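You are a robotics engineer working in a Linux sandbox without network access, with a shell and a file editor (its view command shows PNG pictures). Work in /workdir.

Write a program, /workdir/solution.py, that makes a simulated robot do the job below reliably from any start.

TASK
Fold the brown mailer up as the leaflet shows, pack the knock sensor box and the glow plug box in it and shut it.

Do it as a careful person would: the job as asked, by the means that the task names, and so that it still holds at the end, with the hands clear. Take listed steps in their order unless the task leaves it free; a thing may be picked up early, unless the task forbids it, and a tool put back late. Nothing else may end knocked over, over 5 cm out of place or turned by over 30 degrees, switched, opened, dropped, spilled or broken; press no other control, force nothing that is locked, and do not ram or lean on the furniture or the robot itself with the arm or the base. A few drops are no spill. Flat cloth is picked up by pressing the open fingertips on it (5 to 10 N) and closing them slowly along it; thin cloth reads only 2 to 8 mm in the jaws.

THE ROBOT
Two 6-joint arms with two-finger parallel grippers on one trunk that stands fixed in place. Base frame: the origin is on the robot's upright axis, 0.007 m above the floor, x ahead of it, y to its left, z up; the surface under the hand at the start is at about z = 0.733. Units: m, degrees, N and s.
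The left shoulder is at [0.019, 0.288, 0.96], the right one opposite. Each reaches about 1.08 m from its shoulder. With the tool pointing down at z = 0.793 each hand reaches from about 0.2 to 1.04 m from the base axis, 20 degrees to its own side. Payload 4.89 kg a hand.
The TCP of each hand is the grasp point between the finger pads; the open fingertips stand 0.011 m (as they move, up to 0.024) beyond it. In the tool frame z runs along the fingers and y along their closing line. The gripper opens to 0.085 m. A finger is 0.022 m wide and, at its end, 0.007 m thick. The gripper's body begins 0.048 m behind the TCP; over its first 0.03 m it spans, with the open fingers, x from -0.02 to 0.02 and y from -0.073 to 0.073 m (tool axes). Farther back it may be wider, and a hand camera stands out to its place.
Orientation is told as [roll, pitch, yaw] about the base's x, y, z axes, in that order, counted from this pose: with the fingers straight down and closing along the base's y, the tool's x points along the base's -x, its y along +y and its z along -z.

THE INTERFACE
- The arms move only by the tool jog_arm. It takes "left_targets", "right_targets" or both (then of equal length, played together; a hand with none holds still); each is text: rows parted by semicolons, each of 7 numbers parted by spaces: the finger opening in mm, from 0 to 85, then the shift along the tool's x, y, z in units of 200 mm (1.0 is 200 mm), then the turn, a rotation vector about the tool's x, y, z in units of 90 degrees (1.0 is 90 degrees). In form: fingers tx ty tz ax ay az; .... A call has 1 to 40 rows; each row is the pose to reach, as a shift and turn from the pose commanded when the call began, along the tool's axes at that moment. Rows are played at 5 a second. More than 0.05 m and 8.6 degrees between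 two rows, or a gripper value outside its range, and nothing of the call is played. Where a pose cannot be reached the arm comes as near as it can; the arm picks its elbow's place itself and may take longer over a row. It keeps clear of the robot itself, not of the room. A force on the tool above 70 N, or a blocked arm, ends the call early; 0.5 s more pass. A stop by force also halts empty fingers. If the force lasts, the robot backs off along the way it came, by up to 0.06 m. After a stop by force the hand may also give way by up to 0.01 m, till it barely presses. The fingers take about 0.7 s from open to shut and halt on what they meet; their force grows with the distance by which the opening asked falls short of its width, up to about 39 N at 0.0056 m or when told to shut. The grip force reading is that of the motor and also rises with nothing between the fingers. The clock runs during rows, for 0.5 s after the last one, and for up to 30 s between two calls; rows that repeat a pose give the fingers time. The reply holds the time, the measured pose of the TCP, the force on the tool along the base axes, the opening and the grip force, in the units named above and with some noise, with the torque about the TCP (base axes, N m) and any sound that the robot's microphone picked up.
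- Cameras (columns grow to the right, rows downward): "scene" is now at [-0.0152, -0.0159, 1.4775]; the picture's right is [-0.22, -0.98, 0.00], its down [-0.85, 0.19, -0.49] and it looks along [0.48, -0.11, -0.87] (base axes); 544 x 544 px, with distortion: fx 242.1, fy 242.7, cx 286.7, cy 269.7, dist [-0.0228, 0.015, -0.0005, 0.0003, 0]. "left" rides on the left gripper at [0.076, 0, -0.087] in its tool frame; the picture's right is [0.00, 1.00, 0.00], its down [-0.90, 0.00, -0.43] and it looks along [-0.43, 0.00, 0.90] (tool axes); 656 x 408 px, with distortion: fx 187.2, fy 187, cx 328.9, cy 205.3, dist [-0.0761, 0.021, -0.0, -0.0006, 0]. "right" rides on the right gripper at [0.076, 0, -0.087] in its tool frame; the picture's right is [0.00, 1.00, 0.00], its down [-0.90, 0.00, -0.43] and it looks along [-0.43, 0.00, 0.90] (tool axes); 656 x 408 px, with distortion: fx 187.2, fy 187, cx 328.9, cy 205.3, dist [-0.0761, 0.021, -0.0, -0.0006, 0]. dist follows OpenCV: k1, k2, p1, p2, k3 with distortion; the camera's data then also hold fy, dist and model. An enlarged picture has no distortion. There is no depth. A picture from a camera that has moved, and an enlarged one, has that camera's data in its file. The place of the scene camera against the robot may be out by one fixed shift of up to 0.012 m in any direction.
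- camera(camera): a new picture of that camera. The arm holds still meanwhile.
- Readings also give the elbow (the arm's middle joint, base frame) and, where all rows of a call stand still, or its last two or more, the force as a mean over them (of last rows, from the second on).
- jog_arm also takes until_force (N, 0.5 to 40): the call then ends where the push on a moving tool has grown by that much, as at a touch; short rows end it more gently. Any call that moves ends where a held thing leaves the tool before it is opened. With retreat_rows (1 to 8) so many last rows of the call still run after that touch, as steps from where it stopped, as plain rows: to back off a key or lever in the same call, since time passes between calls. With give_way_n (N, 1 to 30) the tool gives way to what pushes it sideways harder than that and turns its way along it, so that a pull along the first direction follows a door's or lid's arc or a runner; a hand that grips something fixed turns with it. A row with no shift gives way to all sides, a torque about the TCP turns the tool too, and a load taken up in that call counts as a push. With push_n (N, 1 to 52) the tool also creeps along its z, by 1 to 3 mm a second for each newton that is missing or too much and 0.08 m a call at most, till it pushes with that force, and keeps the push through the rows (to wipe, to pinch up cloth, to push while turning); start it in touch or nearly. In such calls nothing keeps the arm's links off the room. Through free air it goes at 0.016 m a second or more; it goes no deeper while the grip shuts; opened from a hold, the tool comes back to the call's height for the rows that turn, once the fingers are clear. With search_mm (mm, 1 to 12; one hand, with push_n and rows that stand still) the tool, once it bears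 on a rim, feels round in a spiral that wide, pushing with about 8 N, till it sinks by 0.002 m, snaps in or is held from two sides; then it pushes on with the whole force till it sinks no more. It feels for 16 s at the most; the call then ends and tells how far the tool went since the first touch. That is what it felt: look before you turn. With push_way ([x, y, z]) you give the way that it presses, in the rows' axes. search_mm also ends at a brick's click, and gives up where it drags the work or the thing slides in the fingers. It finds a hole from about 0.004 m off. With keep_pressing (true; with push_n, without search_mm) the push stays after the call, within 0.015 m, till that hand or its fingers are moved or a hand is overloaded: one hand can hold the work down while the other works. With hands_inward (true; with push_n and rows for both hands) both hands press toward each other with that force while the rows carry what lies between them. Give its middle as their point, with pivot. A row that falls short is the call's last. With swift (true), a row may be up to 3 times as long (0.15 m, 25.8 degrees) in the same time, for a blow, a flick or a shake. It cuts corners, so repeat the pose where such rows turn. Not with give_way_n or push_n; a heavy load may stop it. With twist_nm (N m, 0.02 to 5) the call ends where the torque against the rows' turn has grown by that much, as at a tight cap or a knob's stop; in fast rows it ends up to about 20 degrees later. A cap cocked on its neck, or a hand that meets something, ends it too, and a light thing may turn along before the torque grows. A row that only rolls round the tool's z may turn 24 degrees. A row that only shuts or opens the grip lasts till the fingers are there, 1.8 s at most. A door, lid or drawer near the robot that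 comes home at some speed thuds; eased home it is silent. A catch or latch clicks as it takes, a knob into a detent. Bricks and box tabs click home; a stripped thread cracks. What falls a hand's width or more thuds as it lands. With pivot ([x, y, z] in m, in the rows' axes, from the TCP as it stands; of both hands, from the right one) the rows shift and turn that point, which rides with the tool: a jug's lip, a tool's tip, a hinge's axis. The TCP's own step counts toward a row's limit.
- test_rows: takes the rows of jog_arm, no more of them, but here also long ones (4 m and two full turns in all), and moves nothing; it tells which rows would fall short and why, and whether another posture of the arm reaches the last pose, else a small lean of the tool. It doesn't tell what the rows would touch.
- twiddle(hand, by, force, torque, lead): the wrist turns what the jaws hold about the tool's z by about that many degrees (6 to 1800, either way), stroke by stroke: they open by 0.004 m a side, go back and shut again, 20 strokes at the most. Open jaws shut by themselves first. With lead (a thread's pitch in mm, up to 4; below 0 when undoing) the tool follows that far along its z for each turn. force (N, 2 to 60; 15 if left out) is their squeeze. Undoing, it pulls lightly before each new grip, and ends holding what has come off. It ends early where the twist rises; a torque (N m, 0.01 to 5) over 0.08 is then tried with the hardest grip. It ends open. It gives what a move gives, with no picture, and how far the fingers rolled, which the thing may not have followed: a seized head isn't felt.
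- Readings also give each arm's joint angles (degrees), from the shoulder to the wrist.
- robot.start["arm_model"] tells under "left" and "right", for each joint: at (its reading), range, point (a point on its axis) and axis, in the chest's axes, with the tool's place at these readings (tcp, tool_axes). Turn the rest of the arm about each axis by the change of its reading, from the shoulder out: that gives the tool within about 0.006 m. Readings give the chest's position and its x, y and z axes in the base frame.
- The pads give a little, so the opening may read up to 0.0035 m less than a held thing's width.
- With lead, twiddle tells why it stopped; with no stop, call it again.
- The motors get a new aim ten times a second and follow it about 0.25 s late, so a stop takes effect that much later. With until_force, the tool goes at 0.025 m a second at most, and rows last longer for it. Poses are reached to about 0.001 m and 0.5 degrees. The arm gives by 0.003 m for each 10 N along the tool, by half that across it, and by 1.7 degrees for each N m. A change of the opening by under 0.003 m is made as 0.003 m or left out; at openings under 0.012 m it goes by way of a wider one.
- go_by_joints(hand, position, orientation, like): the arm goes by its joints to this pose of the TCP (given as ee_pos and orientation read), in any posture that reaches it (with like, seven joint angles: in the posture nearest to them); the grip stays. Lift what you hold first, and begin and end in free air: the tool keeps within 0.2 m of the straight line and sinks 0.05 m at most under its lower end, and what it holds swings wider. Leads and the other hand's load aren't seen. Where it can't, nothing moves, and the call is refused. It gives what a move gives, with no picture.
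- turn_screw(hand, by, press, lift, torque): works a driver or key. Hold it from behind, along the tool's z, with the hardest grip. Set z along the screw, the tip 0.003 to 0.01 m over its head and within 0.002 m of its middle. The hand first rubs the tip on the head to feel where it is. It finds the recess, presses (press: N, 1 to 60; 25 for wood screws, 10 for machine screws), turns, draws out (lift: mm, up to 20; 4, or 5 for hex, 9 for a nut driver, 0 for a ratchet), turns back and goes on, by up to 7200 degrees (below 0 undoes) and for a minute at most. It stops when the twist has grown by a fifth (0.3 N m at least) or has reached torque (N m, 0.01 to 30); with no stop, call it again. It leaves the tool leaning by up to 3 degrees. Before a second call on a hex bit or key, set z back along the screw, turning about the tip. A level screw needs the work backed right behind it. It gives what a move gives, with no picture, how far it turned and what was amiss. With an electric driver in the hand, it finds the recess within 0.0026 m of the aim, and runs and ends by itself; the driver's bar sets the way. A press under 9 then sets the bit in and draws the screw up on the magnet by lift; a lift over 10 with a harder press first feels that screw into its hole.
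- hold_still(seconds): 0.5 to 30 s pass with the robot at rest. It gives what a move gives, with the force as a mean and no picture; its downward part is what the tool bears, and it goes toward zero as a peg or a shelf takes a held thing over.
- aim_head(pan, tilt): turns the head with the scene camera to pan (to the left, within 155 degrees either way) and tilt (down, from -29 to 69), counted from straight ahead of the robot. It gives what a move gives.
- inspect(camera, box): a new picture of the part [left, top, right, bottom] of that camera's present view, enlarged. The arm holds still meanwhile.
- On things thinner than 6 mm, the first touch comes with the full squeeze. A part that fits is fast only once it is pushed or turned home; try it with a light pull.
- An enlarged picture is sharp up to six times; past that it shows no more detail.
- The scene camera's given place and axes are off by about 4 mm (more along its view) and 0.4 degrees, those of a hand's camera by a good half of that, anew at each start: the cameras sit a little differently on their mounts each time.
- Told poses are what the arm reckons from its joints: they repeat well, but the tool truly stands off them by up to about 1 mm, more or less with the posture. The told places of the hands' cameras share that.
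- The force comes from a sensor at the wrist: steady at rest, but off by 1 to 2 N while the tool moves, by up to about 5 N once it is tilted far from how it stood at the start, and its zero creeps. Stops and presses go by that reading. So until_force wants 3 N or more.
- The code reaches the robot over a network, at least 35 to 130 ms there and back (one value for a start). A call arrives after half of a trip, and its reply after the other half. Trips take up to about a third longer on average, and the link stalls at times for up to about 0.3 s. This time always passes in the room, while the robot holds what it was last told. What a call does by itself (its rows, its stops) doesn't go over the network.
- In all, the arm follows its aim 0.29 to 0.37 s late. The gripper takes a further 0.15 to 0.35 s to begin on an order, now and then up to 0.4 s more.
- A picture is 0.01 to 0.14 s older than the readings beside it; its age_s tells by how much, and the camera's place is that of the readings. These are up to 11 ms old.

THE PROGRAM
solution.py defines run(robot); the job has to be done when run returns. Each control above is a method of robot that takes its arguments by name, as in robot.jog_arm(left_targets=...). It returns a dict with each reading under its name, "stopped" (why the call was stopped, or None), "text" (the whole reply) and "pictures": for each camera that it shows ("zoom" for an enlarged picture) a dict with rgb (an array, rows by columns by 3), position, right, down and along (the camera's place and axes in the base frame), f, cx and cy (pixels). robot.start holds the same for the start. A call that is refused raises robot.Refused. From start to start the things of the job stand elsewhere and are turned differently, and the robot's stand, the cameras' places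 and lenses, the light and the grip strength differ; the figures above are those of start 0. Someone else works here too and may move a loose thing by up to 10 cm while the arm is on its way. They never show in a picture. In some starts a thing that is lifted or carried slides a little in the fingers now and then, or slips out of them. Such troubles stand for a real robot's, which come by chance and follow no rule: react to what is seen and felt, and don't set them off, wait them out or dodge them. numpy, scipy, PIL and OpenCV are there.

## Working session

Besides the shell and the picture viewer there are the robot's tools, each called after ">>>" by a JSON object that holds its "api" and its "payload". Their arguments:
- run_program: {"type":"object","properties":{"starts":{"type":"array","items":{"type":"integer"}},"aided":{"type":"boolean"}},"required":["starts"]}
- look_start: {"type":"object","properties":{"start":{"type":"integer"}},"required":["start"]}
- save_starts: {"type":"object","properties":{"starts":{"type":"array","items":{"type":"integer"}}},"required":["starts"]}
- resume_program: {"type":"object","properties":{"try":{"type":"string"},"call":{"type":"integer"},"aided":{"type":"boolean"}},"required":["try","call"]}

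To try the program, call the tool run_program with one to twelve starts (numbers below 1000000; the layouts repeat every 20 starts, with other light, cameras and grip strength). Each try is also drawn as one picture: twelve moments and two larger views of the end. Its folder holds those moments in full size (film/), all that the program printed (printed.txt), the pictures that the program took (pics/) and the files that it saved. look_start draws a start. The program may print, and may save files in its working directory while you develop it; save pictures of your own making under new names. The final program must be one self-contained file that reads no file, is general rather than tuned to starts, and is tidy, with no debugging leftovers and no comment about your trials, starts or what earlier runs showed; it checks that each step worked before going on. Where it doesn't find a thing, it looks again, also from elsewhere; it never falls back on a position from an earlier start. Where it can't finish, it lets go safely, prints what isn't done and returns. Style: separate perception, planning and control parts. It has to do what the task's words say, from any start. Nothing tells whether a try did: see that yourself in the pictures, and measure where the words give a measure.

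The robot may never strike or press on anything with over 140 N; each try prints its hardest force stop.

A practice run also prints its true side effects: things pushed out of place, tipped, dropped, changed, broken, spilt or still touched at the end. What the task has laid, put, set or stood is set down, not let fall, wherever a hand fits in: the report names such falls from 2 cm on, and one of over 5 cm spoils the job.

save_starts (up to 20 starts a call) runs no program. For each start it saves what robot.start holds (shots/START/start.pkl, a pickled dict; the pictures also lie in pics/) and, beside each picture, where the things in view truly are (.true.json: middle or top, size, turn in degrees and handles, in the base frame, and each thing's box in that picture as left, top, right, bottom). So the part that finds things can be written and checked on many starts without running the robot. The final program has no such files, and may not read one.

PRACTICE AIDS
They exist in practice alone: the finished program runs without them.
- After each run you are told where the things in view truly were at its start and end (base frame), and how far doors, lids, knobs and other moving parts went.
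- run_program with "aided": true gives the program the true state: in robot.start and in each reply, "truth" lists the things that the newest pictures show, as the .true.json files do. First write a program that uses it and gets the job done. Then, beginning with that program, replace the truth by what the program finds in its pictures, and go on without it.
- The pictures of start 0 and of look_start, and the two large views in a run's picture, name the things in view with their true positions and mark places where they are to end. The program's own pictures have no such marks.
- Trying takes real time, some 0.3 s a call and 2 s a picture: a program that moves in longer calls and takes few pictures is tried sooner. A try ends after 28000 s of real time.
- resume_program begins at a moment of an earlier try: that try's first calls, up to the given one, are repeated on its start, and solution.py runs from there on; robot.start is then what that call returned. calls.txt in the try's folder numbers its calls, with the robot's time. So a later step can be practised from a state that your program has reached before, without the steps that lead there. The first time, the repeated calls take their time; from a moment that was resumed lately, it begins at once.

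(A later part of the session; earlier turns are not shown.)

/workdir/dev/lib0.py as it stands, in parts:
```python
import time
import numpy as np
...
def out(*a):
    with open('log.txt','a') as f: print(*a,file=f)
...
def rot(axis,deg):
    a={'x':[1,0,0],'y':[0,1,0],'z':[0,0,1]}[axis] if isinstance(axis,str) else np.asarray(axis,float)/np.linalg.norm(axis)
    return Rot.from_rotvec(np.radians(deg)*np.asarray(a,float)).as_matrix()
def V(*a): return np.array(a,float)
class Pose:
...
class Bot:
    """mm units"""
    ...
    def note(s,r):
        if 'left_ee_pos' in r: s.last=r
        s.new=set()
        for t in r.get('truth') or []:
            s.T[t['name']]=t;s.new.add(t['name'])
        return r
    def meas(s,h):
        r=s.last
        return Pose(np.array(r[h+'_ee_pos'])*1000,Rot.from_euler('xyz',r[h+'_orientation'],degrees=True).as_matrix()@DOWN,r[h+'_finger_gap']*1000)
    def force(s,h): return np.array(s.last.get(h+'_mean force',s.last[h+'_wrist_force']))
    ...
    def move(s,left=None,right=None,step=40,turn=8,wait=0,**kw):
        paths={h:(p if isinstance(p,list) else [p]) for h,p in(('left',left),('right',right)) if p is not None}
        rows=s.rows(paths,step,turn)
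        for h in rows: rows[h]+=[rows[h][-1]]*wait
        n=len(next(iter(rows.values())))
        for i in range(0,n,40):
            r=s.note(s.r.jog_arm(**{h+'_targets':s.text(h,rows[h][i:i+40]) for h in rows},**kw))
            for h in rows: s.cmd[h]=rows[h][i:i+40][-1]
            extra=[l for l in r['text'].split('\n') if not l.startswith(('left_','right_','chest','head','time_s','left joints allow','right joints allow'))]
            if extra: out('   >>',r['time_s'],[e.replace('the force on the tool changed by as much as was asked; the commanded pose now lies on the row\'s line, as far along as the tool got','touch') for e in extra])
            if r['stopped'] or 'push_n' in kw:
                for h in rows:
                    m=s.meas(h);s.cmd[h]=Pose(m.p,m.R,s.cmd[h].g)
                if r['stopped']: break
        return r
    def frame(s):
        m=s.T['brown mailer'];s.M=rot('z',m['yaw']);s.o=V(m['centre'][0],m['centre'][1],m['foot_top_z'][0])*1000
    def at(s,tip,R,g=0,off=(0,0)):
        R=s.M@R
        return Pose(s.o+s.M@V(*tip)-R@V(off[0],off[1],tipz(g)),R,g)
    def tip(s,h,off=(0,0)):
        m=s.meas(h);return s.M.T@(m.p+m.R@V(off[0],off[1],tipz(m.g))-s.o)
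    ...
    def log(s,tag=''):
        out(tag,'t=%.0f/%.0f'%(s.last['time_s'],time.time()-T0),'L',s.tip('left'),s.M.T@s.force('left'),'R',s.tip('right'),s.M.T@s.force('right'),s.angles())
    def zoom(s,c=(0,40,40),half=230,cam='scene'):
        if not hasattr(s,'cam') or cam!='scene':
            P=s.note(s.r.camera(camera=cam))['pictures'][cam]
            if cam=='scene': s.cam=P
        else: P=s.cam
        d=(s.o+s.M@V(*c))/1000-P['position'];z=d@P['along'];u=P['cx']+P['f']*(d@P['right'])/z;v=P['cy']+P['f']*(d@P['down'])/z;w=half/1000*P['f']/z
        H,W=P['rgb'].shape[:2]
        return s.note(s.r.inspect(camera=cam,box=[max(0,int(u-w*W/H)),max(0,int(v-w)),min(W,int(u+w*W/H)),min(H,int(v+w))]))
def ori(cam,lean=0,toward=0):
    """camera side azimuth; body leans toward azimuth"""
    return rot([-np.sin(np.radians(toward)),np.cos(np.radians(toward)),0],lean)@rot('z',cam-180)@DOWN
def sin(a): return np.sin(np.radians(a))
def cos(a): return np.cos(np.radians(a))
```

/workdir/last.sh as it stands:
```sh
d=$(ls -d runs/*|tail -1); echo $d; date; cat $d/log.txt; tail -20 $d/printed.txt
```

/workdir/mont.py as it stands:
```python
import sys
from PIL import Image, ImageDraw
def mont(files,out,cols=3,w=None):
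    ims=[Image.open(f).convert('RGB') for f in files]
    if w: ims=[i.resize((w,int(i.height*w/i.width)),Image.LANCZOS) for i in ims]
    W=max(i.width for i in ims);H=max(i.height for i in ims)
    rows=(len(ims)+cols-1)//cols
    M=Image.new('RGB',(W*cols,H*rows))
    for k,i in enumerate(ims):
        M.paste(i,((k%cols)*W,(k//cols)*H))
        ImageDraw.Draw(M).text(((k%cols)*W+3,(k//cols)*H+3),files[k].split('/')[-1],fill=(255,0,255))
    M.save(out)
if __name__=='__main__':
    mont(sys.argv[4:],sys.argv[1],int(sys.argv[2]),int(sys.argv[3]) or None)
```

>>> {"api": "run_program", "payload": {"starts": [9], "aided": true}}

```text
start 9: the program ran to its end; ended at 28 s after 16 calls; force stops 0; side effects: return box is still touched; picture: runs/009_start9/film.png
truly, at the start (base frame, m): brown mailer middle [0.519, 0.032, 0.732], turned -81.0 degrees; knock sensor box middle [0.517, -0.268, 0.739], turned 13.0 degrees; brown mailer inside top [0.523, 0.033, 0.733], turned -81.0 degrees; glow plug box middle [0.469, 0.327, 0.741], turned 121.0 degrees; brown mailer right inner wall middle [0.547, -0.155, 0.732], turned to 0.0 degrees (shut 90.0, open 0.0); brown mailer right wall top middle [0.542, -0.121, 0.732], turned to 0.0 degrees (shut 90.0, open 0.0); brown mailer left lid wing middle [0.676, 0.158, 0.732], turned to 0.0 degrees (shut 90.0, open 0.0); brown mailer right back ear middle [0.621, -0.064, 0.732], turned to 0.0 degrees (shut 90.0, open 0.0); brown mailer right outer wall middle [0.537, -0.087, 0.732], turned to -0.0 degrees (shut 90.0, open 0.0); brown mailer left back ear middle [0.588, 0.154, 0.732], turned to 0.0 degrees (shut 90.0, open 0.0); brown mailer right lid wing middle [0.707, -0.041, 0.732], turned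 to 0.0 degrees (shut 90.0, open 0.0); brown mailer right front ear middle [0.45, -0.09, 0.732], turned to -0.0 degrees (shut 90.0, open 0.0); brown mailer left inner wall middle [0.49, 0.219, 0.732], turned to 0.0 degrees (shut 90.0, open 0.0); brown mailer left wall top middle [0.495, 0.185, 0.732], turned to 0.0 degrees (shut 90.0, open 0.0); leaflet middle [0.922, 0.088, 0.863], turned -89.0 degrees; brown mailer lid middle [0.691, 0.058, 0.732], turned to -0.0 degrees (shut 90.0, open 0.0)
truly, at the end (base frame, m): brown mailer middle [0.507, 0.018, 0.732], turned -81.0 degrees; knock sensor box middle [0.517, -0.268, 0.739], turned 13.0 degrees; brown mailer inside top [0.511, 0.018, 0.733], turned -81.0 degrees; glow plug box middle [0.469, 0.327, 0.741], turned 121.0 degrees; brown mailer front wall middle [0.42, 0.004, 0.732], turned to 0.0 degrees (shut 90.0, open 0.0); brown mailer back wall middle [0.594, 0.031, 0.732], turned to 0.0 degrees (shut 90.0, open 0.0); brown mailer left back ear middle [0.576, 0.14, 0.732], turned to 0.0 degrees (shut 90.0, open 0.0); brown mailer right front ear middle [0.438, -0.104, 0.732], turned to 0.0 degrees (shut 90.0, open 0.0); brown mailer left outer wall middle [0.488, 0.136, 0.732], turned to 0.0 degrees (shut 90.0, open 0.0); brown mailer lid middle [0.679, 0.045, 0.732], turned to -0.0 degrees (shut 90.0, open 0.0); brown mailer right back ear middle [0.609, -0.078, 0.732], turned to 0.0 degrees (shut 90.0, open 0.0); brown mailer left front ear middle [0.404, 0.113, 0.732], turned to 0.0 degrees (shut 90.0, open 0.0); brown mailer left wall top middle [0.483, 0.171, 0.732], turned to -0.0 degrees (shut 90.0, open 0.0); brown mailer right outer wall middle [0.525, -0.101, 0.732], turned to 0.0 degrees (shut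 90.0, open 0.0); brown mailer left lid wing middle [0.664, 0.144, 0.732], turned to 0.0 degrees (shut 90.0, open 0.0); brown mailer left inner wall middle [0.478, 0.205, 0.732], turned to -0.0 degrees (shut 90.0, open 0.0)
truly, parts that move: brown mailer right inner wall turns from 90 (shut) to 0 (open) degrees: 0 at the start, 0 to 0 on the way, 0 at the end; brown mailer right wall top turns from 90 (shut) to 0 (open) degrees: 0 at the start, 0 to 0 on the way, 0 at the end; brown mailer left lid wing turns from 90 (shut) to 0 (open) degrees: 0 at the start, 0 to 0 on the way, 0 at the end; brown mailer right back ear turns from 90 (shut) to 0 (open) degrees: 0 at the start, 0 to 0 on the way, 0 at the end; brown mailer right outer wall turns from 90 (shut) to 0 (open) degrees: -0 at the start, -0 to -0 on the way, 0 at the end; brown mailer left back ear turns from 90 (shut) to 0 (open) degrees: 0 at the start, 0 to 0 on the way, 0 at the end; brown mailer right lid wing turns from 90 (shut) to 0 (open) degrees: 0 at the start, 0 to 0 on the way, 0 at the end; brown mailer right front ear turns from 90 (shut) to 0 (open) degrees: -0 at the start, -0 to -0 on the way, 0 at the end
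```

```bash
cd /workdir; sh last.sh
```

```text
runs/009_start9
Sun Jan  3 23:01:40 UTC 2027
press t=4/4 L [ 0.3 30.2  3.2] [-0.1 -1.7  6. ] R [ 249.9 -100.7  150.3] [-0.3 -0.1 -0.1]  | [0. 0. 2.] -81.0 0
drag t=6/9 L [ 0.2 16.4  3.3] [0.5 2.7 5.3] R [ 249.8 -100.6  150.3] [-0.1 -0.1 -0.1]  | [ -0.2 -14.1   2. ] -81.0 0
drag t=8/14 L [14.4 15.9  2.8] [-3.6 -0.1  8.2] R [ 249.8 -100.7  150.4] [-0.3 -0.1 -0.3]  | [ 12. -14.   2.] -81.0 0
turn t=9/17 L [15.7 15.7  3. ] [ 0.6 -0.3  7.3] R [ 249.8 -100.6  150.3] [-0.3 -0.1  0. ]  | [ 12. -14.   2.] -81.0 0
up t=10/18 L [14.8 14.6 30.4] [ 0.1  0.4 -0.6] R [ 249.9 -100.3  150.1] [-0.2  0.1  0.1]  | [ 12. -14.   2.] -81.0 0
above t=15/24 L [-11.7  40.7  11.7] [ 0.1 -1.1  0.1] R [  21.7 -133.2    1. ] [-0.   0.3 -0.1]  | [0. 0. 2.] -81.0 0
L touch t=17/27 L [-11.7  39.5   8.1] [ 0.   0.7 22.4] R [  21.7 -133.6    1.3] [0.  0.  0.1]  | [0. 0. 2.] -81.0 0
edge t=18/31 L [-11.7  39.5   8.1] [-0.5  1.4 31. ] R [  22.  -130.8    1.2] [-0.8 -6.9  1.7]  | [0. 0. 2.] -81.0 0
3 t=20/34 L [-11.7  39.6   8.1] [-0.3  1.7 31. ] R [  22.4 -130.6    3.1] [-1.2 -8.7 -0.1] fw=2 | [0. 0. 2.] -81.0 0
3 t=21/39 L [-11.7  39.6   8.1] [-0.4  1.8 31. ] R [  22.4 -130.4    5.3] [ 1.1 -8.5 -0.9] fw=4 | [0. 0. 2.] -81.0 0
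3 t=23/42 L [-11.7  39.6   8.1] [-0.4  1.8 31. ] R [  22.3 -130.1    8.7] [ 0.9 -7.7 -1.4] fw=7 | [0. 0. 2.] -81.0 0
3 t=24/45 L [-11.6  39.7   8.1] [-0.4  1.8 31. ] R [  22.3 -129.5   11.8] [ 1.2 -8.1 -1.7] fw=10 | [0. 0. 2.] -81.0 0
5 t=26/49 L [-11.6  39.7   8.1] [-0.5  1.5 31.3] R [  22.  -121.1   18.3] [-0.2 -0.  -0.1]  | [0. 0. 2.] -81.0 0
5 t=28/52 L [-11.6  39.7   8.1] [-0.4  1.4 31.3] R [  21.8 -107.4   24. ] [ 0.1 -0.1 -0.1]  | [0. 0. 2.] -81.0 0
```

```bash
cd /workdir; cat > dev/e3.py <<'E'
def run(robot):
    b=Bot(robot);b.frame()
    RL=ori(150,30,150);RR=ori(-90,3.5,-90);X=22
    b.move(left=b.at((-20,45,100),RL),right=b.at((X,-135,100),RR))
    E=(-11,0)
    b.move(left=b.at((-20,45,6),RL,off=(11,0)),right=b.at((X,-123,1),RR,off=E),wait=2);b.log('above')
    c=b.cmd['left'];r=b.move(left=c,wait=5,push_n=35,keep_pressing=True,push_way=list(c.R.T@V(-.4,0,-1)));b.log('L touch')
    def P(a,d=7): return b.at((X,-56.5-(63-d)*cos(a),1.3+(63-d)*sin(a)),RR,off=E)
    def Q(a,r=45): return b.at((X,-56.5-r*cos(a)-1.5*sin(a),1.5+r*sin(a)-1.5*cos(a)),RR,off=E)
    def log(t):
        b.log(t);a=b.T['brown mailer front wall']['now'];f=b.M.T@b.force('right');p=b.tip('right',E)-V(0,-56.5,1.5)
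        out('      angle %.1f M=%.0f Nmm, Fn=%.1f'%(a,p[1]*f[2]-p[2]*f[1],-f[1]*cos(a)+f[2]*sin(a)))
    b.move(right=P(0),step=2,wait=3);log('edge')
    a0=0
    for a in (10,15,20,30,45,60):
        b.move(right=[P(t) for t in np.linspace(a0,a,5)[1:]],wait=4);log(a);a0=a
    b.move(right=P(60,-10),step=4);log('off')
    if b.T['brown mailer front wall']['now']<10: return
    b.move(right=[b.at((X,-125,60),RR,off=E),b.at((X,-125,8),RR,off=E)],step=20)
    b.move(right=[b.at((X,-105,8),RR,off=E),Q(70,40),Q(90)],step=6,wait=4);log('90')
    back=b.at((X,-125,25),RR,off=E)
    b.move(right=back,step=12,wait=2);log('off')
    for A in (90,110,130,150,170):
        b.move(right=[Q(90)]+[Q(a) for a in range(100,A+1,10)],step=12,wait=4);log(A)
        b.move(right=[Q(a) for a in range(A,89,-10)]+[back],step=12);b.log('off')
    b.note(robot.hold_still(seconds=10));b.log('10s')
    b.note(robot.hold_still(seconds=30));b.log('30s')
    b.zoom()
E
cat dev/lib0.py dev/e3.py > solution.py
```

```text
(no output)
```

>>> {"api": "run_program", "payload": {"starts": [9], "aided": true}}

```text
start 9: the program ran to its end; ended at 106 s after 28 calls; force stops 0; side effects: return box is still touched; picture: runs/010_start9/film.png
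truly, at the start (base frame, m): brown mailer middle [0.519, 0.032, 0.732], turned -81.0 degrees; knock sensor box middle [0.517, -0.268, 0.739], turned 13.0 degrees; brown mailer inside top [0.523, 0.033, 0.733], turned -81.0 degrees; glow plug box middle [0.469, 0.327, 0.741], turned 121.0 degrees; brown mailer right inner wall middle [0.547, -0.155, 0.732], turned to 0.0 degrees (shut 90.0, open 0.0); brown mailer right wall top middle [0.542, -0.121, 0.732], turned to 0.0 degrees (shut 90.0, open 0.0); brown mailer left lid wing middle [0.676, 0.158, 0.732], turned to 0.0 degrees (shut 90.0, open 0.0); brown mailer right back ear middle [0.621, -0.064, 0.732], turned to 0.0 degrees (shut 90.0, open 0.0); brown mailer right outer wall middle [0.537, -0.087, 0.732], turned to -0.0 degrees (shut 90.0, open 0.0); brown mailer left back ear middle [0.588, 0.154, 0.732], turned to 0.0 degrees (shut 90.0, open 0.0); brown mailer right lid wing middle [0.707, -0.041, 0.732], turned to 0.0 degrees (shut 90.0, open 0.0); brown mailer right front ear middle [0.45, -0.09, 0.732], turned to -0.0 degrees (shut 90.0, open 0.0); brown mailer left inner wall middle [0.49, 0.219, 0.732], turned to 0.0 degrees (shut 90.0, open 0.0); brown mailer left wall top middle [0.495, 0.185, 0.732], turned to 0.0 degrees (shut 90.0, open 0.0); leaflet middle [0.922, 0.088, 0.863], turned -89.0 degrees; brown mailer lid middle [0.691, 0.058, 0.732], turned to -0.0 degrees (shut 90.0, open 0.0)
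truly, at the end (base frame, m): brown mailer middle [0.519, 0.032, 0.732], turned -81.0 degrees; knock sensor box middle [0.517, -0.268, 0.739], turned 13.0 degrees; brown mailer inside top [0.523, 0.033, 0.733], turned -81.0 degrees; glow plug box middle [0.469, 0.327, 0.741], turned 121.0 degrees; brown mailer back wall middle [0.606, 0.046, 0.732], turned to 0.0 degrees (shut 90.0, open 0.0); brown mailer front wall middle [0.461, 0.023, 0.763], turned to 86.6 degrees (shut 90.0, open 0.0); brown mailer left back ear middle [0.587, 0.155, 0.732], turned to 0.0 degrees (shut 90.0, open 0.0); brown mailer right front ear middle [0.464, -0.083, 0.761], turned to -36.7 degrees (shut 90.0, open 0.0); brown mailer left outer wall middle [0.5, 0.151, 0.732], turned to 0.0 degrees (shut 90.0, open 0.0); brown mailer lid middle [0.691, 0.06, 0.732], turned to -0.0 degrees (shut 90.0, open 0.0); brown mailer right back ear middle [0.622, -0.062, 0.732], turned to 0.0 degrees (shut 90.0, open 0.0); brown mailer left wall top middle [0.494, 0.185, 0.732], turned to 0.0 degrees (shut 90.0, open 0.0); brown mailer left front ear middle [0.43, 0.124, 0.761], turned to -36.7 degrees (shut 90.0, open 0.0); brown mailer right outer wall middle [0.538, -0.086, 0.732], turned to 0.0 degrees (shut 90.0, open 0.0); brown mailer left lid wing middle [0.676, 0.159, 0.732], turned to 0.0 degrees (shut 90.0, open 0.0); brown mailer left inner wall middle [0.489, 0.219, 0.732], turned to -0.0 degrees (shut 90.0, open 0.0)
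truly, parts that move: brown mailer right inner wall turns from 90 (shut) to 0 (open) degrees: 0 at the start, 0 to 0 on the way, 0 at the end; brown mailer right wall top turns from 90 (shut) to 0 (open) degrees: 0 at the start, 0 to 0 on the way, 0 at the end; brown mailer left lid wing turns from 90 (shut) to 0 (open) degrees: 0 at the start, 0 to 0 on the way, 0 at the end; brown mailer right back ear turns from 90 (shut) to 0 (open) degrees: 0 at the start, 0 to 0 on the way, 0 at the end; brown mailer right outer wall turns from 90 (shut) to 0 (open) degrees: -0 at the start, -0 to -0 on the way, 0 at the end; brown mailer left back ear turns from 90 (shut) to 0 (open) degrees: 0 at the start, 0 to 0 on the way, 0 at the end; brown mailer right lid wing turns from 90 (shut) to 0 (open) degrees: 0 at the start, 0 to 0 on the way, 0 at the end; brown mailer right front ear turns from 90 (shut) to 0 (open) degrees: -0 at the start, -76.1 to -0 on the way, -36.7 at the end
```

```bash
cd /workdir; sh last.sh
```

```text
runs/010_start9
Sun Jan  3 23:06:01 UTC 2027
above t=5/5 L [-11.9  39.6  11.7] [ 0.2 -1.4  0.3] R [  21.9 -134.1    0.8] [0.1 0.  1.7]  | [0. 0. 2.] -81.0 0
L touch t=7/8 L [-11.9  38.8   7.9] [ 1.   2.2 24.6] R [  22.  -134.5    0.8] [-0.1  0.6  1.4]  | [0. 0. 2.] -81.0 0
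edge t=10/14 L [-12.   38.8   7.9] [ 2.2  4.5 34.3] R [  22.2 -130.4    1. ] [  2.6 -18.4   4. ]  | [0. 0. 2.] -81.0 0
      angle -0.0 M=-252 Nmm, Fn=18.4
10 t=12/19 L [-12.5  39.    8.1] [ 0.7  5.2 34.3] R [  22.4 -128.7    9.3] [  2.1 -14.3  -0.6] fw=7 | [0. 0. 2.] -81.0 0
      angle 7.3 M=153 Nmm, Fn=14.1
15 t=14/23 L [-12.5  39.    8.1] [ 0.7  5.3 34.2] R [  22.5 -127.8   14.2] [  2.1 -14.2  -0.4] fw=12 | [0.2 1.  2. ] -81.0 0
      angle 11.8 M=214 Nmm, Fn=13.8
20 t=17/28 L [-12.5  39.1   8.1] [ 0.7  5.5 34.1] R [  22.6 -126.7   19. ] [  2.  -15.5   0.1] fw=16 | [0.2 1.  2. ] -81.0 0
      angle 16.4 M=271 Nmm, Fn=14.9
30 t=19/33 L [-12.5  39.1   8.1] [ 0.6  5.8 34. ] R [  22.5 -122.2   29.4] [  3.  -15.9   3.3] fw=27 | [0.2 1.  2. ] -81.0 0
      angle 26.7 M=271 Nmm, Fn=15.7
45 t=21/37 L [-12.5  39.2   8.1] [ 0.6  6.1 33.8] R [  22.3 -112.7   43. ] [  3.4 -15.9   9.3] fw=42 | [0.2 1.  2. ] -81.0 0
      angle 42.1 M=248 Nmm, Fn=18.1
60 t=23/41 L [-12.5  39.2   8.1] [ 0.6  6.1 33.9] R [ 22.3 -98.7  54.2] [  3.6 -11.9  12.9] fw=59 | [0.2 1.  2. ] -81.0 0
      angle 58.6 M=234 Nmm, Fn=17.3
off t=25/44 L [-12.6  39.3   8.1] [ 0.6  5.1 34.9] R [  21.9 -104.    64.2] [-0.3  0.2 -0.4] fw=27 | [0.2 1.  2. ] -81.0 0
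      angle 27.4 M=-1 Nmm, Fn=-0.4
90 t=31/56 L [-12.5  39.1   8.1] [ 0.6  5.1 34.6] R [ 21.9 -70.2  45.4] [-0.8 -3.4 -2.1] fw=87 | [0.2 1.  2. ] -81.0 0
      angle 87.2 M=158 Nmm, Fn=-2.0
off t=33/60 L [-12.5  39.1   8.1] [ 0.6  5.  34.7] R [  21.5 -136.3   24.4] [0.3 0.2 0. ] fw=44 | [0.2 1.  2. ] -81.0 0
      angle 43.7 M=-4 Nmm, Fn=-0.1
90 t=36/65 L [-12.5  39.1   8.1] [ 0.6  4.9 34.7] R [ 21.6 -70.   45.4] [-1.1 -3.3 -1. ] fw=87 | [0.2 1.  2. ] -81.0 0
      angle 87.4 M=151 Nmm, Fn=-0.8
off t=38/69 L [-12.6  39.    8.1] [ 0.6  4.8 34.6] R [  22.4 -136.1   24.5] [-0.4  0.3  0.1] fw=47 | [0.2 1.  2. ] -81.0 0
110 t=41/76 L [-12.6  39.    8.1] [ 0.6  4.8 34.7] R [ 22.  -54.8  43.4] [ 0.4 -4.  -0.2] fw=107 | [0.2 1.  2. ] -81.0 0
      angle 107.4 M=166 Nmm, Fn=-1.4
off t=44/80 L [-12.6  39.    8.1] [ 0.4  4.9 35. ] R [  21.9 -136.1   24.5] [ 0.1  0.2 -0.2] fw=55 | [0.2 1.  2. ] -81.0 0
130 t=47/86 L [-12.6  38.9   8.1] [ 0.6  4.6 34.7] R [ 21.7 -40.7  36.9] [ 0.5 -2.4  2.1] fw=128 | [0.2 1.  2. ] -81.0 0
      angle 127.6 M=143 Nmm, Fn=0.2
off t=50/91 L [-12.6  38.9   8.1] [ 0.4  4.5 34.5] R [  21.6 -136.2   24.2] [0.  0.2 0.4] fw=67 | [0. 0. 2.] -81.0 0
150 t=54/99 L [-12.6  38.9   8.1] [ 0.7  5.  34.2] R [ 21.7 -31.3  28. ] [ 1.  -9.6 10.6] fw=144 lfe=-20 rfe=-20 | [0. 0. 2.] -81.0 0
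      angle 144.1 M=645 Nmm, Fn=-1.5
off t=57/105 L [-12.6  38.9   8.1] [ 0.3  4.3 34.7] R [  22.  -136.3   24.3] [-0.1  0.2  0.3] fw=77 lfe=-6 rfe=-6 | [0. 0. 2.] -81.0 0
170 t=61/114 L [-12.6  38.8   8. ] [ 0.2  4.9 35.6] R [ 21.6 -24.7  16.6] [  1.9 -13.3  23. ] fw=161 lfe=-76 rfe=-76 | [0. 0. 2.] -81.0 0
      angle 160.7 M=1194 Nmm, Fn=-4.9
off t=65/121 L [-12.6  38.8   8. ] [-0.2  3.6 37.4] R [  21.6 -136.1   24.9] [0.2 0.2 0.2] fw=87 lfe=-37 rfe=-37 | [0. 0. 2.] -81.0 0
10s t=76/138 L [-12.5  38.7   8. ] [-0.3  3.4 37.8] R [  21.8 -136.3   24.9] [0.2 0.1 0.3] fw=87 lfe=-37 rfe=-37 | [0. 0. 2.] -81.0 0
30s t=106/187 L [-12.4  38.4   8. ] [-0.2  2.8 37.9] R [  21.8 -136.3   24.9] [0.2 0.  0.2] fw=87 lfe=-37 rfe=-37 | [0. 0. 2.] -81.0 0
```

```bash
cd /workdir
cat > top.py <<'E'
import pickle,numpy as np,cv2,json
def proj(P,X):
    d=X-P['position'];z=d@P['along'];x=d@P['right']/z;y=d@P['down']/z
    k=P.get('dist',np.zeros(5));r=x*x+y*y;f=1+k[0]*r+k[1]*r*r
    return P['cx']+P['f']*(x*f+2*k[2]*x*y+k[3]*(r+2*x*x)),P['cy']+P.get('fy',P['f'])*(y*f+k[2]*(r+2*y*y)+2*k[3]*x*y)
ims=[]
for s in range(20):
    d=pickle.load(open(f'shots/{s}/start.pkl','rb'));P=d['pictures']['scene']
    Y,X=np.meshgrid(np.arange(.65,-.8,-.003),np.arange(1.15,.1,-.003))
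    u,v=proj(P,np.stack([X,Y,X*0+.74],-1))
    o=cv2.remap(P['rgb'][...,::-1].copy(),u.astype('f4'),v.astype('f4'),cv2.INTER_CUBIC)
    for x in np.arange(.2,1.1,.1):
        for y in np.arange(-.7,.65,.1): cv2.circle(o,(int((.65-y)/.003),int((1.15-x)/.003)),2 if abs(x-.5)<.01 or abs(y)<.01 else 1,(255,0,255),-1)
    cv2.putText(o,str(s),(5,20),0,.7,(0,255,0),2);ims.append(o)
cv2.imwrite('v/a.png',np.vstack([np.hstack(ims[i:i+4]) for i in range(0,20,4)]))
E
python3 top.py
```

```text
(no output)
```

View /workdir/v/a.png

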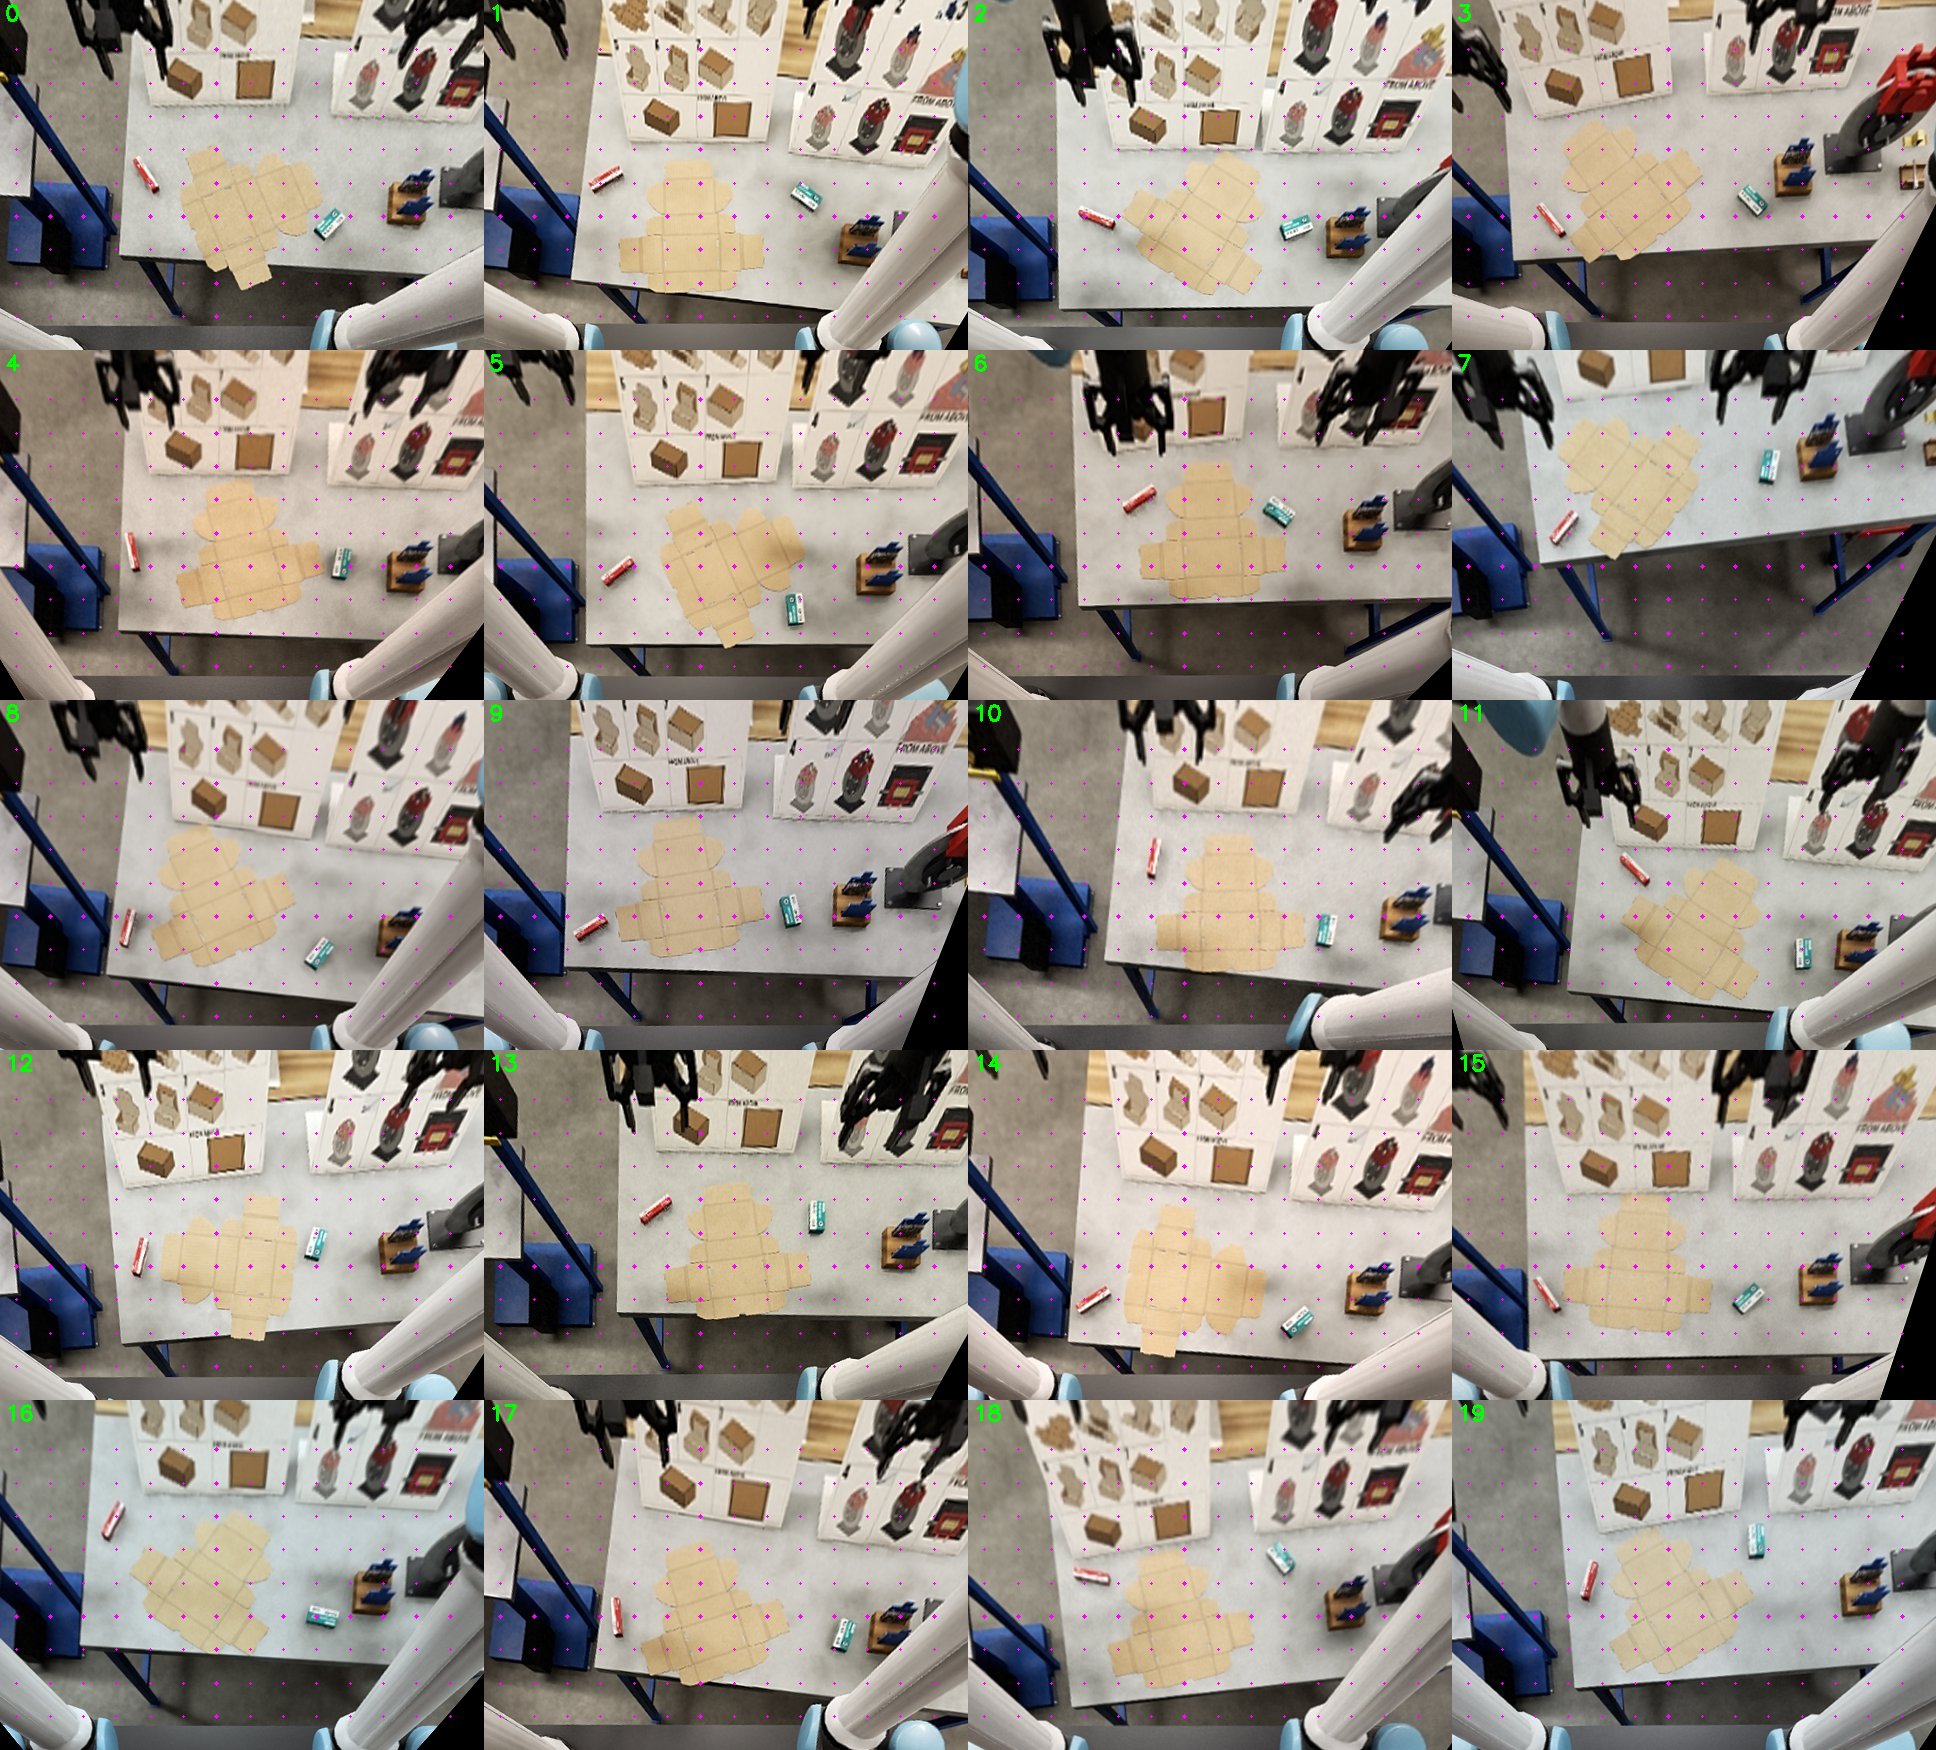

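```bash
cd /workdir; python3 - <<'E'
s=open('dev/lib0.py').read()
s=s.replace("            extra=[l for","""            with open('calls.jsonl','a') as f: f.write(json.dumps({'r':{k:v for k,v in r.items() if k not in('text','pictures')},'cmd':{h:[c.p.tolist(),c.R.tolist(),float(c.g)] for h,c in s.cmd.items()}},default=lambda a:a.tolist())+'\\n')
            extra=[l for""").replace("import time","import time,json")
s=s.replace("out(tag,'t=","out(tag,'#%d'%s.n,'t=").replace("        if 'left_ee_pos' in r: s.last=r","        s.n=getattr(s,'n',-1)+1\n        if 'left_ee_pos' in r: s.last=r")
s+='''
class Side:
    """poses written for the right-hand side, mirrored for the left"""
    def __init__(s,b,sg): s.b=b;s.sg=sg;s.w='right' if sg>0 else 'left';s.h='left' if sg>0 else 'right'
    def at(s,tip,o,g=0,off=(0,0)):
        R=ori(*o) if isinstance(o,tuple) else o
        if s.sg<0: R=np.diag([-1,1,1])@R@np.diag([1,-1,1]);tip=V(*tip)*V(-1,1,1);off=(off[0],-off[1])
        return s.b.at(tip,R,g,off)
    def work(s,p,**k): return s.b.move(**{s.w:p},**k)
    def hold(s,p,**k): return s.b.move(**{s.h:p},**k)
    def both(s,w,h,**k): return s.b.move(**{s.w:w,s.h:h},**k)
def up(p,dz,g=None): return Pose(p.p+V(0,0,dz),p.R,p.g if g is None else g)
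def save(b):
    out('STATE',b.n,json.dumps({'o':b.o.round(2).tolist(),'yaw':round(float(np.degrees(np.arctan2(b.M[1,0],b.M[0,0]))),2)}))
def fine_frame(b):
    P={'back wall':(0,56.5),'front wall':(0,-56.5),'left outer wall':(-88.2,0),'right outer wall':(88.2,0)}
    b.frame()
    A=[(0,0)];B=[b.o[:2]];yaw=b.T['brown mailer']['yaw'];ys=[]
    for n in b.new:
        k=n[13:];t=b.T[n]
        if k in P: A.append(P[k]);B.append(np.array(t['pivot'][:2])*1000)
    A=np.array(A,float);B=np.array(B);o=(B-A@b.M[:2,:2].T).mean(0)
    num=den=0
    for n in b.new:
        k=n[13:];t=b.T[n]
        for key in('centre','pivot'):
            if key not in t: continue
            q=b.M[:2,:2].T@(np.array(t[key][:2])*1000-o)
            if k.endswith(('er wall','wall top')): num+=q[0]*q[1];den+=q[0]**2
            if k in('back wall','front wall','lid','tuck flap'): num-=q[0]*q[1];den+=q[1]**2
    b.o[:2]=o;b.M=rot('z',yaw+np.degrees(num/(den+3000)))
'''
open('dev/lib0.py','w').write(s)
E
cat > dev/st.py <<'E'
def shift(b,dy):
    R=ori(-90)
    b.move(left=b.at((0,30,100),R,0),right=b.at((250,-60,200),R));b.move(left=b.at((0,30,0),R))
    b.move(left=b.at((0,30+dy,0),R),step=10);b.move(left=b.at((0,30+dy,40),R));fine_frame(b);b.log('shifted')
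def walls(b):
    S=Side(b,1)
    H=S.at((-25,10,3),(-90,30,180),off=(0,6.5));E=(-11,0);X=22;o=(-90,3.5,-90)
    def P(a,d=7): return S.at((X,-56.5-(63-d)*cos(a),1.3+(63-d)*sin(a)),o,off=E)
    S.both([up(P(0,-4),100),up(P(0,-4),20),P(0,-4)],[up(H,40),up(H,10),up(H,-12)]);b.log('hold')
    S.work(P(0),step=4,wait=2);b.log('edge')
    S.work([P(a,np.interp(a,[0,50,100],[7,7,4])) for a in range(5,101,5)]);b.log('front')
    S.work(up(P(100),40));b.log('off')
    o=(0,5,90);E=(0,6.5);X=15
    def P(a,d=6): return S.at((X,228.9+(56.6-d)*cos(a),1.3+(56.6-d)*sin(a)),o,off=E)
    S.work([S.at((120,0,130),(-45,0,0)),up(P(0,-4),60),P(0,-4)]);b.log('at tuck')
    S.work(P(0),step=4,wait=2);b.log('edge')
    S.work([P(a,np.interp(a,[0,50,100],[6,6,4])) for a in range(5,101,5)]);b.log('tuck')
    S.work(up(P(100),20));b.log('off')
    def G(th,ph,g=0,r=22): return S.at((X,56.5+172.8*cos(th)+r*cos(ph),1.5+172.8*sin(th)+r*sin(ph)),(0,90-ph,90),g)
    S.work([S.at((X,245,70),(0,5,90),60),S.at((X,245,24),(0,5,90),60)],step=15);b.log('around')
    S.work(G(0,85),step=3,wait=3);b.log('grip %s'%b.meas('right').g)
    S.work([G(t,85+t*.3) for t in range(4,21,4)],wait=2);b.log('20')
    S.work([G(t,85+t*.3) for t in range(25,86,6)],wait=2);b.log('85');b.zoom()
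    S.work([G(t,85+t*.3) for t in range(85,44,-8)]);b.log('45')
    S.work([G(45,98.5,40)]*3+[G(45,98.5,40,80)]);b.log('off')
def overbend(b):
    S=Side(b,1)
    H=S.at((-146,0,3),(-90,30,180),off=(0,6.5));E=(-11,0);X=22;o=(-90,0,0)
    def Q(a,r=55): return S.at((X,-56.5-r*cos(a)-1.5*sin(a),1.5+r*sin(a)-1.5*cos(a)),o,off=E)
    S.hold([up(b.cmd[S.h],40),up(H,20),up(H,-12)],step=25)
    back=S.at((X,-110,35),o,off=E)
    S.work([S.at((X,-50,230),o),up(back,60),back]);b.log('hold B')
    S.work([Q(a) for a in range(80,131,10)],step=8);b.note(b.r.hold_still(seconds=15));b.log('130')
    S.work([Q(110),Q(90),Q(60)],step=12);b.log('off')
    S.work([Q(a) for a in range(80,141,10)]+[up(Q(147),-4)],step=8,wait=2);b.log('147')
    S.work([Q(130),Q(110),Q(90),Q(70),up(Q(70),200)],step=25);b.log('off')
    def B(a,r=160): return S.at((0,56.5+r*cos(a)+1.5*sin(a),1.5+r*sin(a)-1.5*cos(a)),o,off=(11,0))
    o=(0,0,0)
    def B(a,r=160): return S.at((0,56.5+r*cos(a)+1.5*sin(a),1.5+r*sin(a)-1.5*cos(a)),o,off=(0,6.5))
    S.work([S.at((0,240,230),o),S.at((0,240,135),o)]);b.log('behind');b.zoom()
    S.work([B(a,r) for a,r in((45,195),(60,190),(75,180),(90,170))],step=15);b.log('90')
    S.work([B(a) for a in range(100,131,10)],step=15,wait=2);b.log('130')
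    S.work([B(a) for a in range(140,156,5)],step=15,wait=2);b.log('155');b.zoom()
    S.work([B(a) for a in range(150,59,-10)],step=25);b.log('off');b.zoom()
E
cat > dev/e4.py <<'E'
def run(robot):
    b=Bot(robot);fine_frame(b)
    shift(b,-65);walls(b);save(b);overbend(b);save(b)
E
cat dev/lib0.py dev/st.py dev/e4.py > solution.py; cat > last.sh <<'E'
d=$(ls -d runs/*|tail -1); echo $d; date; cat $d/log.txt | sed 's/  */ /g; s/\[ /[/g; s/ \]/]/g'; tail -20 $d/printed.txt; python3 mont.py v/a.png ${1:-4} ${2:-450} $d/pics/*zoom.png
E
```

```text
(no output)
```

>>> {"api": "run_program", "payload": {"starts": [9], "aided": true}}

```text
start 9: the program ran to its end; ended at 94 s after 35 calls; force stops 0; side effects: return box left side is still touched; picture: runs/011_start9/film.png
truly, at the start (base frame, m): brown mailer middle [0.519, 0.032, 0.732], turned -81.0 degrees; knock sensor box middle [0.517, -0.268, 0.739], turned 13.0 degrees; brown mailer inside top [0.523, 0.033, 0.733], turned -81.0 degrees; glow plug box middle [0.469, 0.327, 0.741], turned 121.0 degrees; brown mailer right inner wall middle [0.547, -0.155, 0.732], turned to 0.0 degrees (shut 90.0, open 0.0); brown mailer right wall top middle [0.542, -0.121, 0.732], turned to 0.0 degrees (shut 90.0, open 0.0); brown mailer left lid wing middle [0.676, 0.158, 0.732], turned to 0.0 degrees (shut 90.0, open 0.0); brown mailer right back ear middle [0.621, -0.064, 0.732], turned to 0.0 degrees (shut 90.0, open 0.0); brown mailer right outer wall middle [0.537, -0.087, 0.732], turned to -0.0 degrees (shut 90.0, open 0.0); brown mailer left back ear middle [0.588, 0.154, 0.732], turned to 0.0 degrees (shut 90.0, open 0.0); brown mailer right lid wing middle [0.707, -0.041,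 0.732], turned to 0.0 degrees (shut 90.0, open 0.0); brown mailer right front ear middle [0.45, -0.09, 0.732], turned to -0.0 degrees (shut 90.0, open 0.0); brown mailer left inner wall middle [0.49, 0.219, 0.732], turned to 0.0 degrees (shut 90.0, open 0.0); brown mailer left wall top middle [0.495, 0.185, 0.732], turned to 0.0 degrees (shut 90.0, open 0.0); leaflet middle [0.922, 0.088, 0.863], turned -89.0 degrees; brown mailer lid middle [0.691, 0.058, 0.732], turned to -0.0 degrees (shut 90.0, open 0.0)
truly, at the end (base frame, m): brown mailer middle [0.472, 0.023, 0.732], turned -80.0 degrees; knock sensor box middle [0.517, -0.268, 0.739], turned 13.0 degrees; brown mailer inside top [0.476, 0.024, 0.733], turned -80.0 degrees; glow plug box middle [0.469, 0.327, 0.741], turned 121.0 degrees; brown mailer left wall top middle [0.445, 0.176, 0.732], turned to 0.5 degrees (shut 90.0, open 0.0); brown mailer left outer wall middle [0.451, 0.142, 0.732], turned to -0.0 degrees (shut 90.0, open 0.0); brown mailer left inner wall middle [0.439, 0.21, 0.732], turned to -0.0 degrees (shut 90.0, open 0.0); brown mailer left back ear middle [0.538, 0.146, 0.732], turned to 0.1 degrees (shut 90.0, open 0.0); brown mailer left front ear middle [0.367, 0.117, 0.732], turned to 0.0 degrees (shut 90.0, open 0.0); brown mailer lid middle [0.644, 0.053, 0.732], turned to 0.0 degrees (shut 90.0, open 0.0); brown mailer back wall middle [0.558, 0.038, 0.732], turned to -0.0 degrees (shut 90.0, open 0.0); brown mailer front wall middle [0.385, 0.008, 0.732], turned to 0.0 degrees (shut 90.0, open 0.0); brown mailer left lid wing middle [0.627, 0.152, 0.732], turned to 0.0 degrees (shut 90.0, open 0.0); brown mailer right lid wing middle [0.661, -0.046, 0.732], turned to 0.0 degrees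 (shut 90.0, open 0.0); brown mailer tuck flap middle [0.725, 0.067, 0.732], turned to -0.0 degrees (shut 90.0, open 0.0); brown mailer right back ear middle [0.576, -0.07, 0.732], turned to 0.0 degrees (shut 90.0, open 0.0)
truly, parts that move: brown mailer right inner wall turns from 90 (shut) to 0 (open) degrees: 0 at the start, 0 to 0 on the way, -0 at the end; brown mailer right wall top turns from 90 (shut) to 0 (open) degrees: 0 at the start, 0 to 0 on the way, -0 at the end; brown mailer left lid wing turns from 90 (shut) to 0 (open) degrees: 0 at the start, 0 to 0 on the way, 0 at the end; brown mailer right back ear turns from 90 (shut) to 0 (open) degrees: 0 at the start, 0 to 0 on the way, 0 at the end; brown mailer right outer wall turns from 90 (shut) to 0 (open) degrees: -0 at the start, -0 to 0.1 on the way, 0 at the end; brown mailer left back ear turns from 90 (shut) to 0 (open) degrees: 0 at the start, 0 to 0.1 on the way, 0.1 at the end; brown mailer right lid wing turns from 90 (shut) to 0 (open) degrees: 0 at the start, 0 to 0 on the way, 0 at the end; brown mailer right front ear turns from 90 (shut) to 0 (open) degrees: -0 at the start, -0 to -0 on the way, 0 at the end
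```

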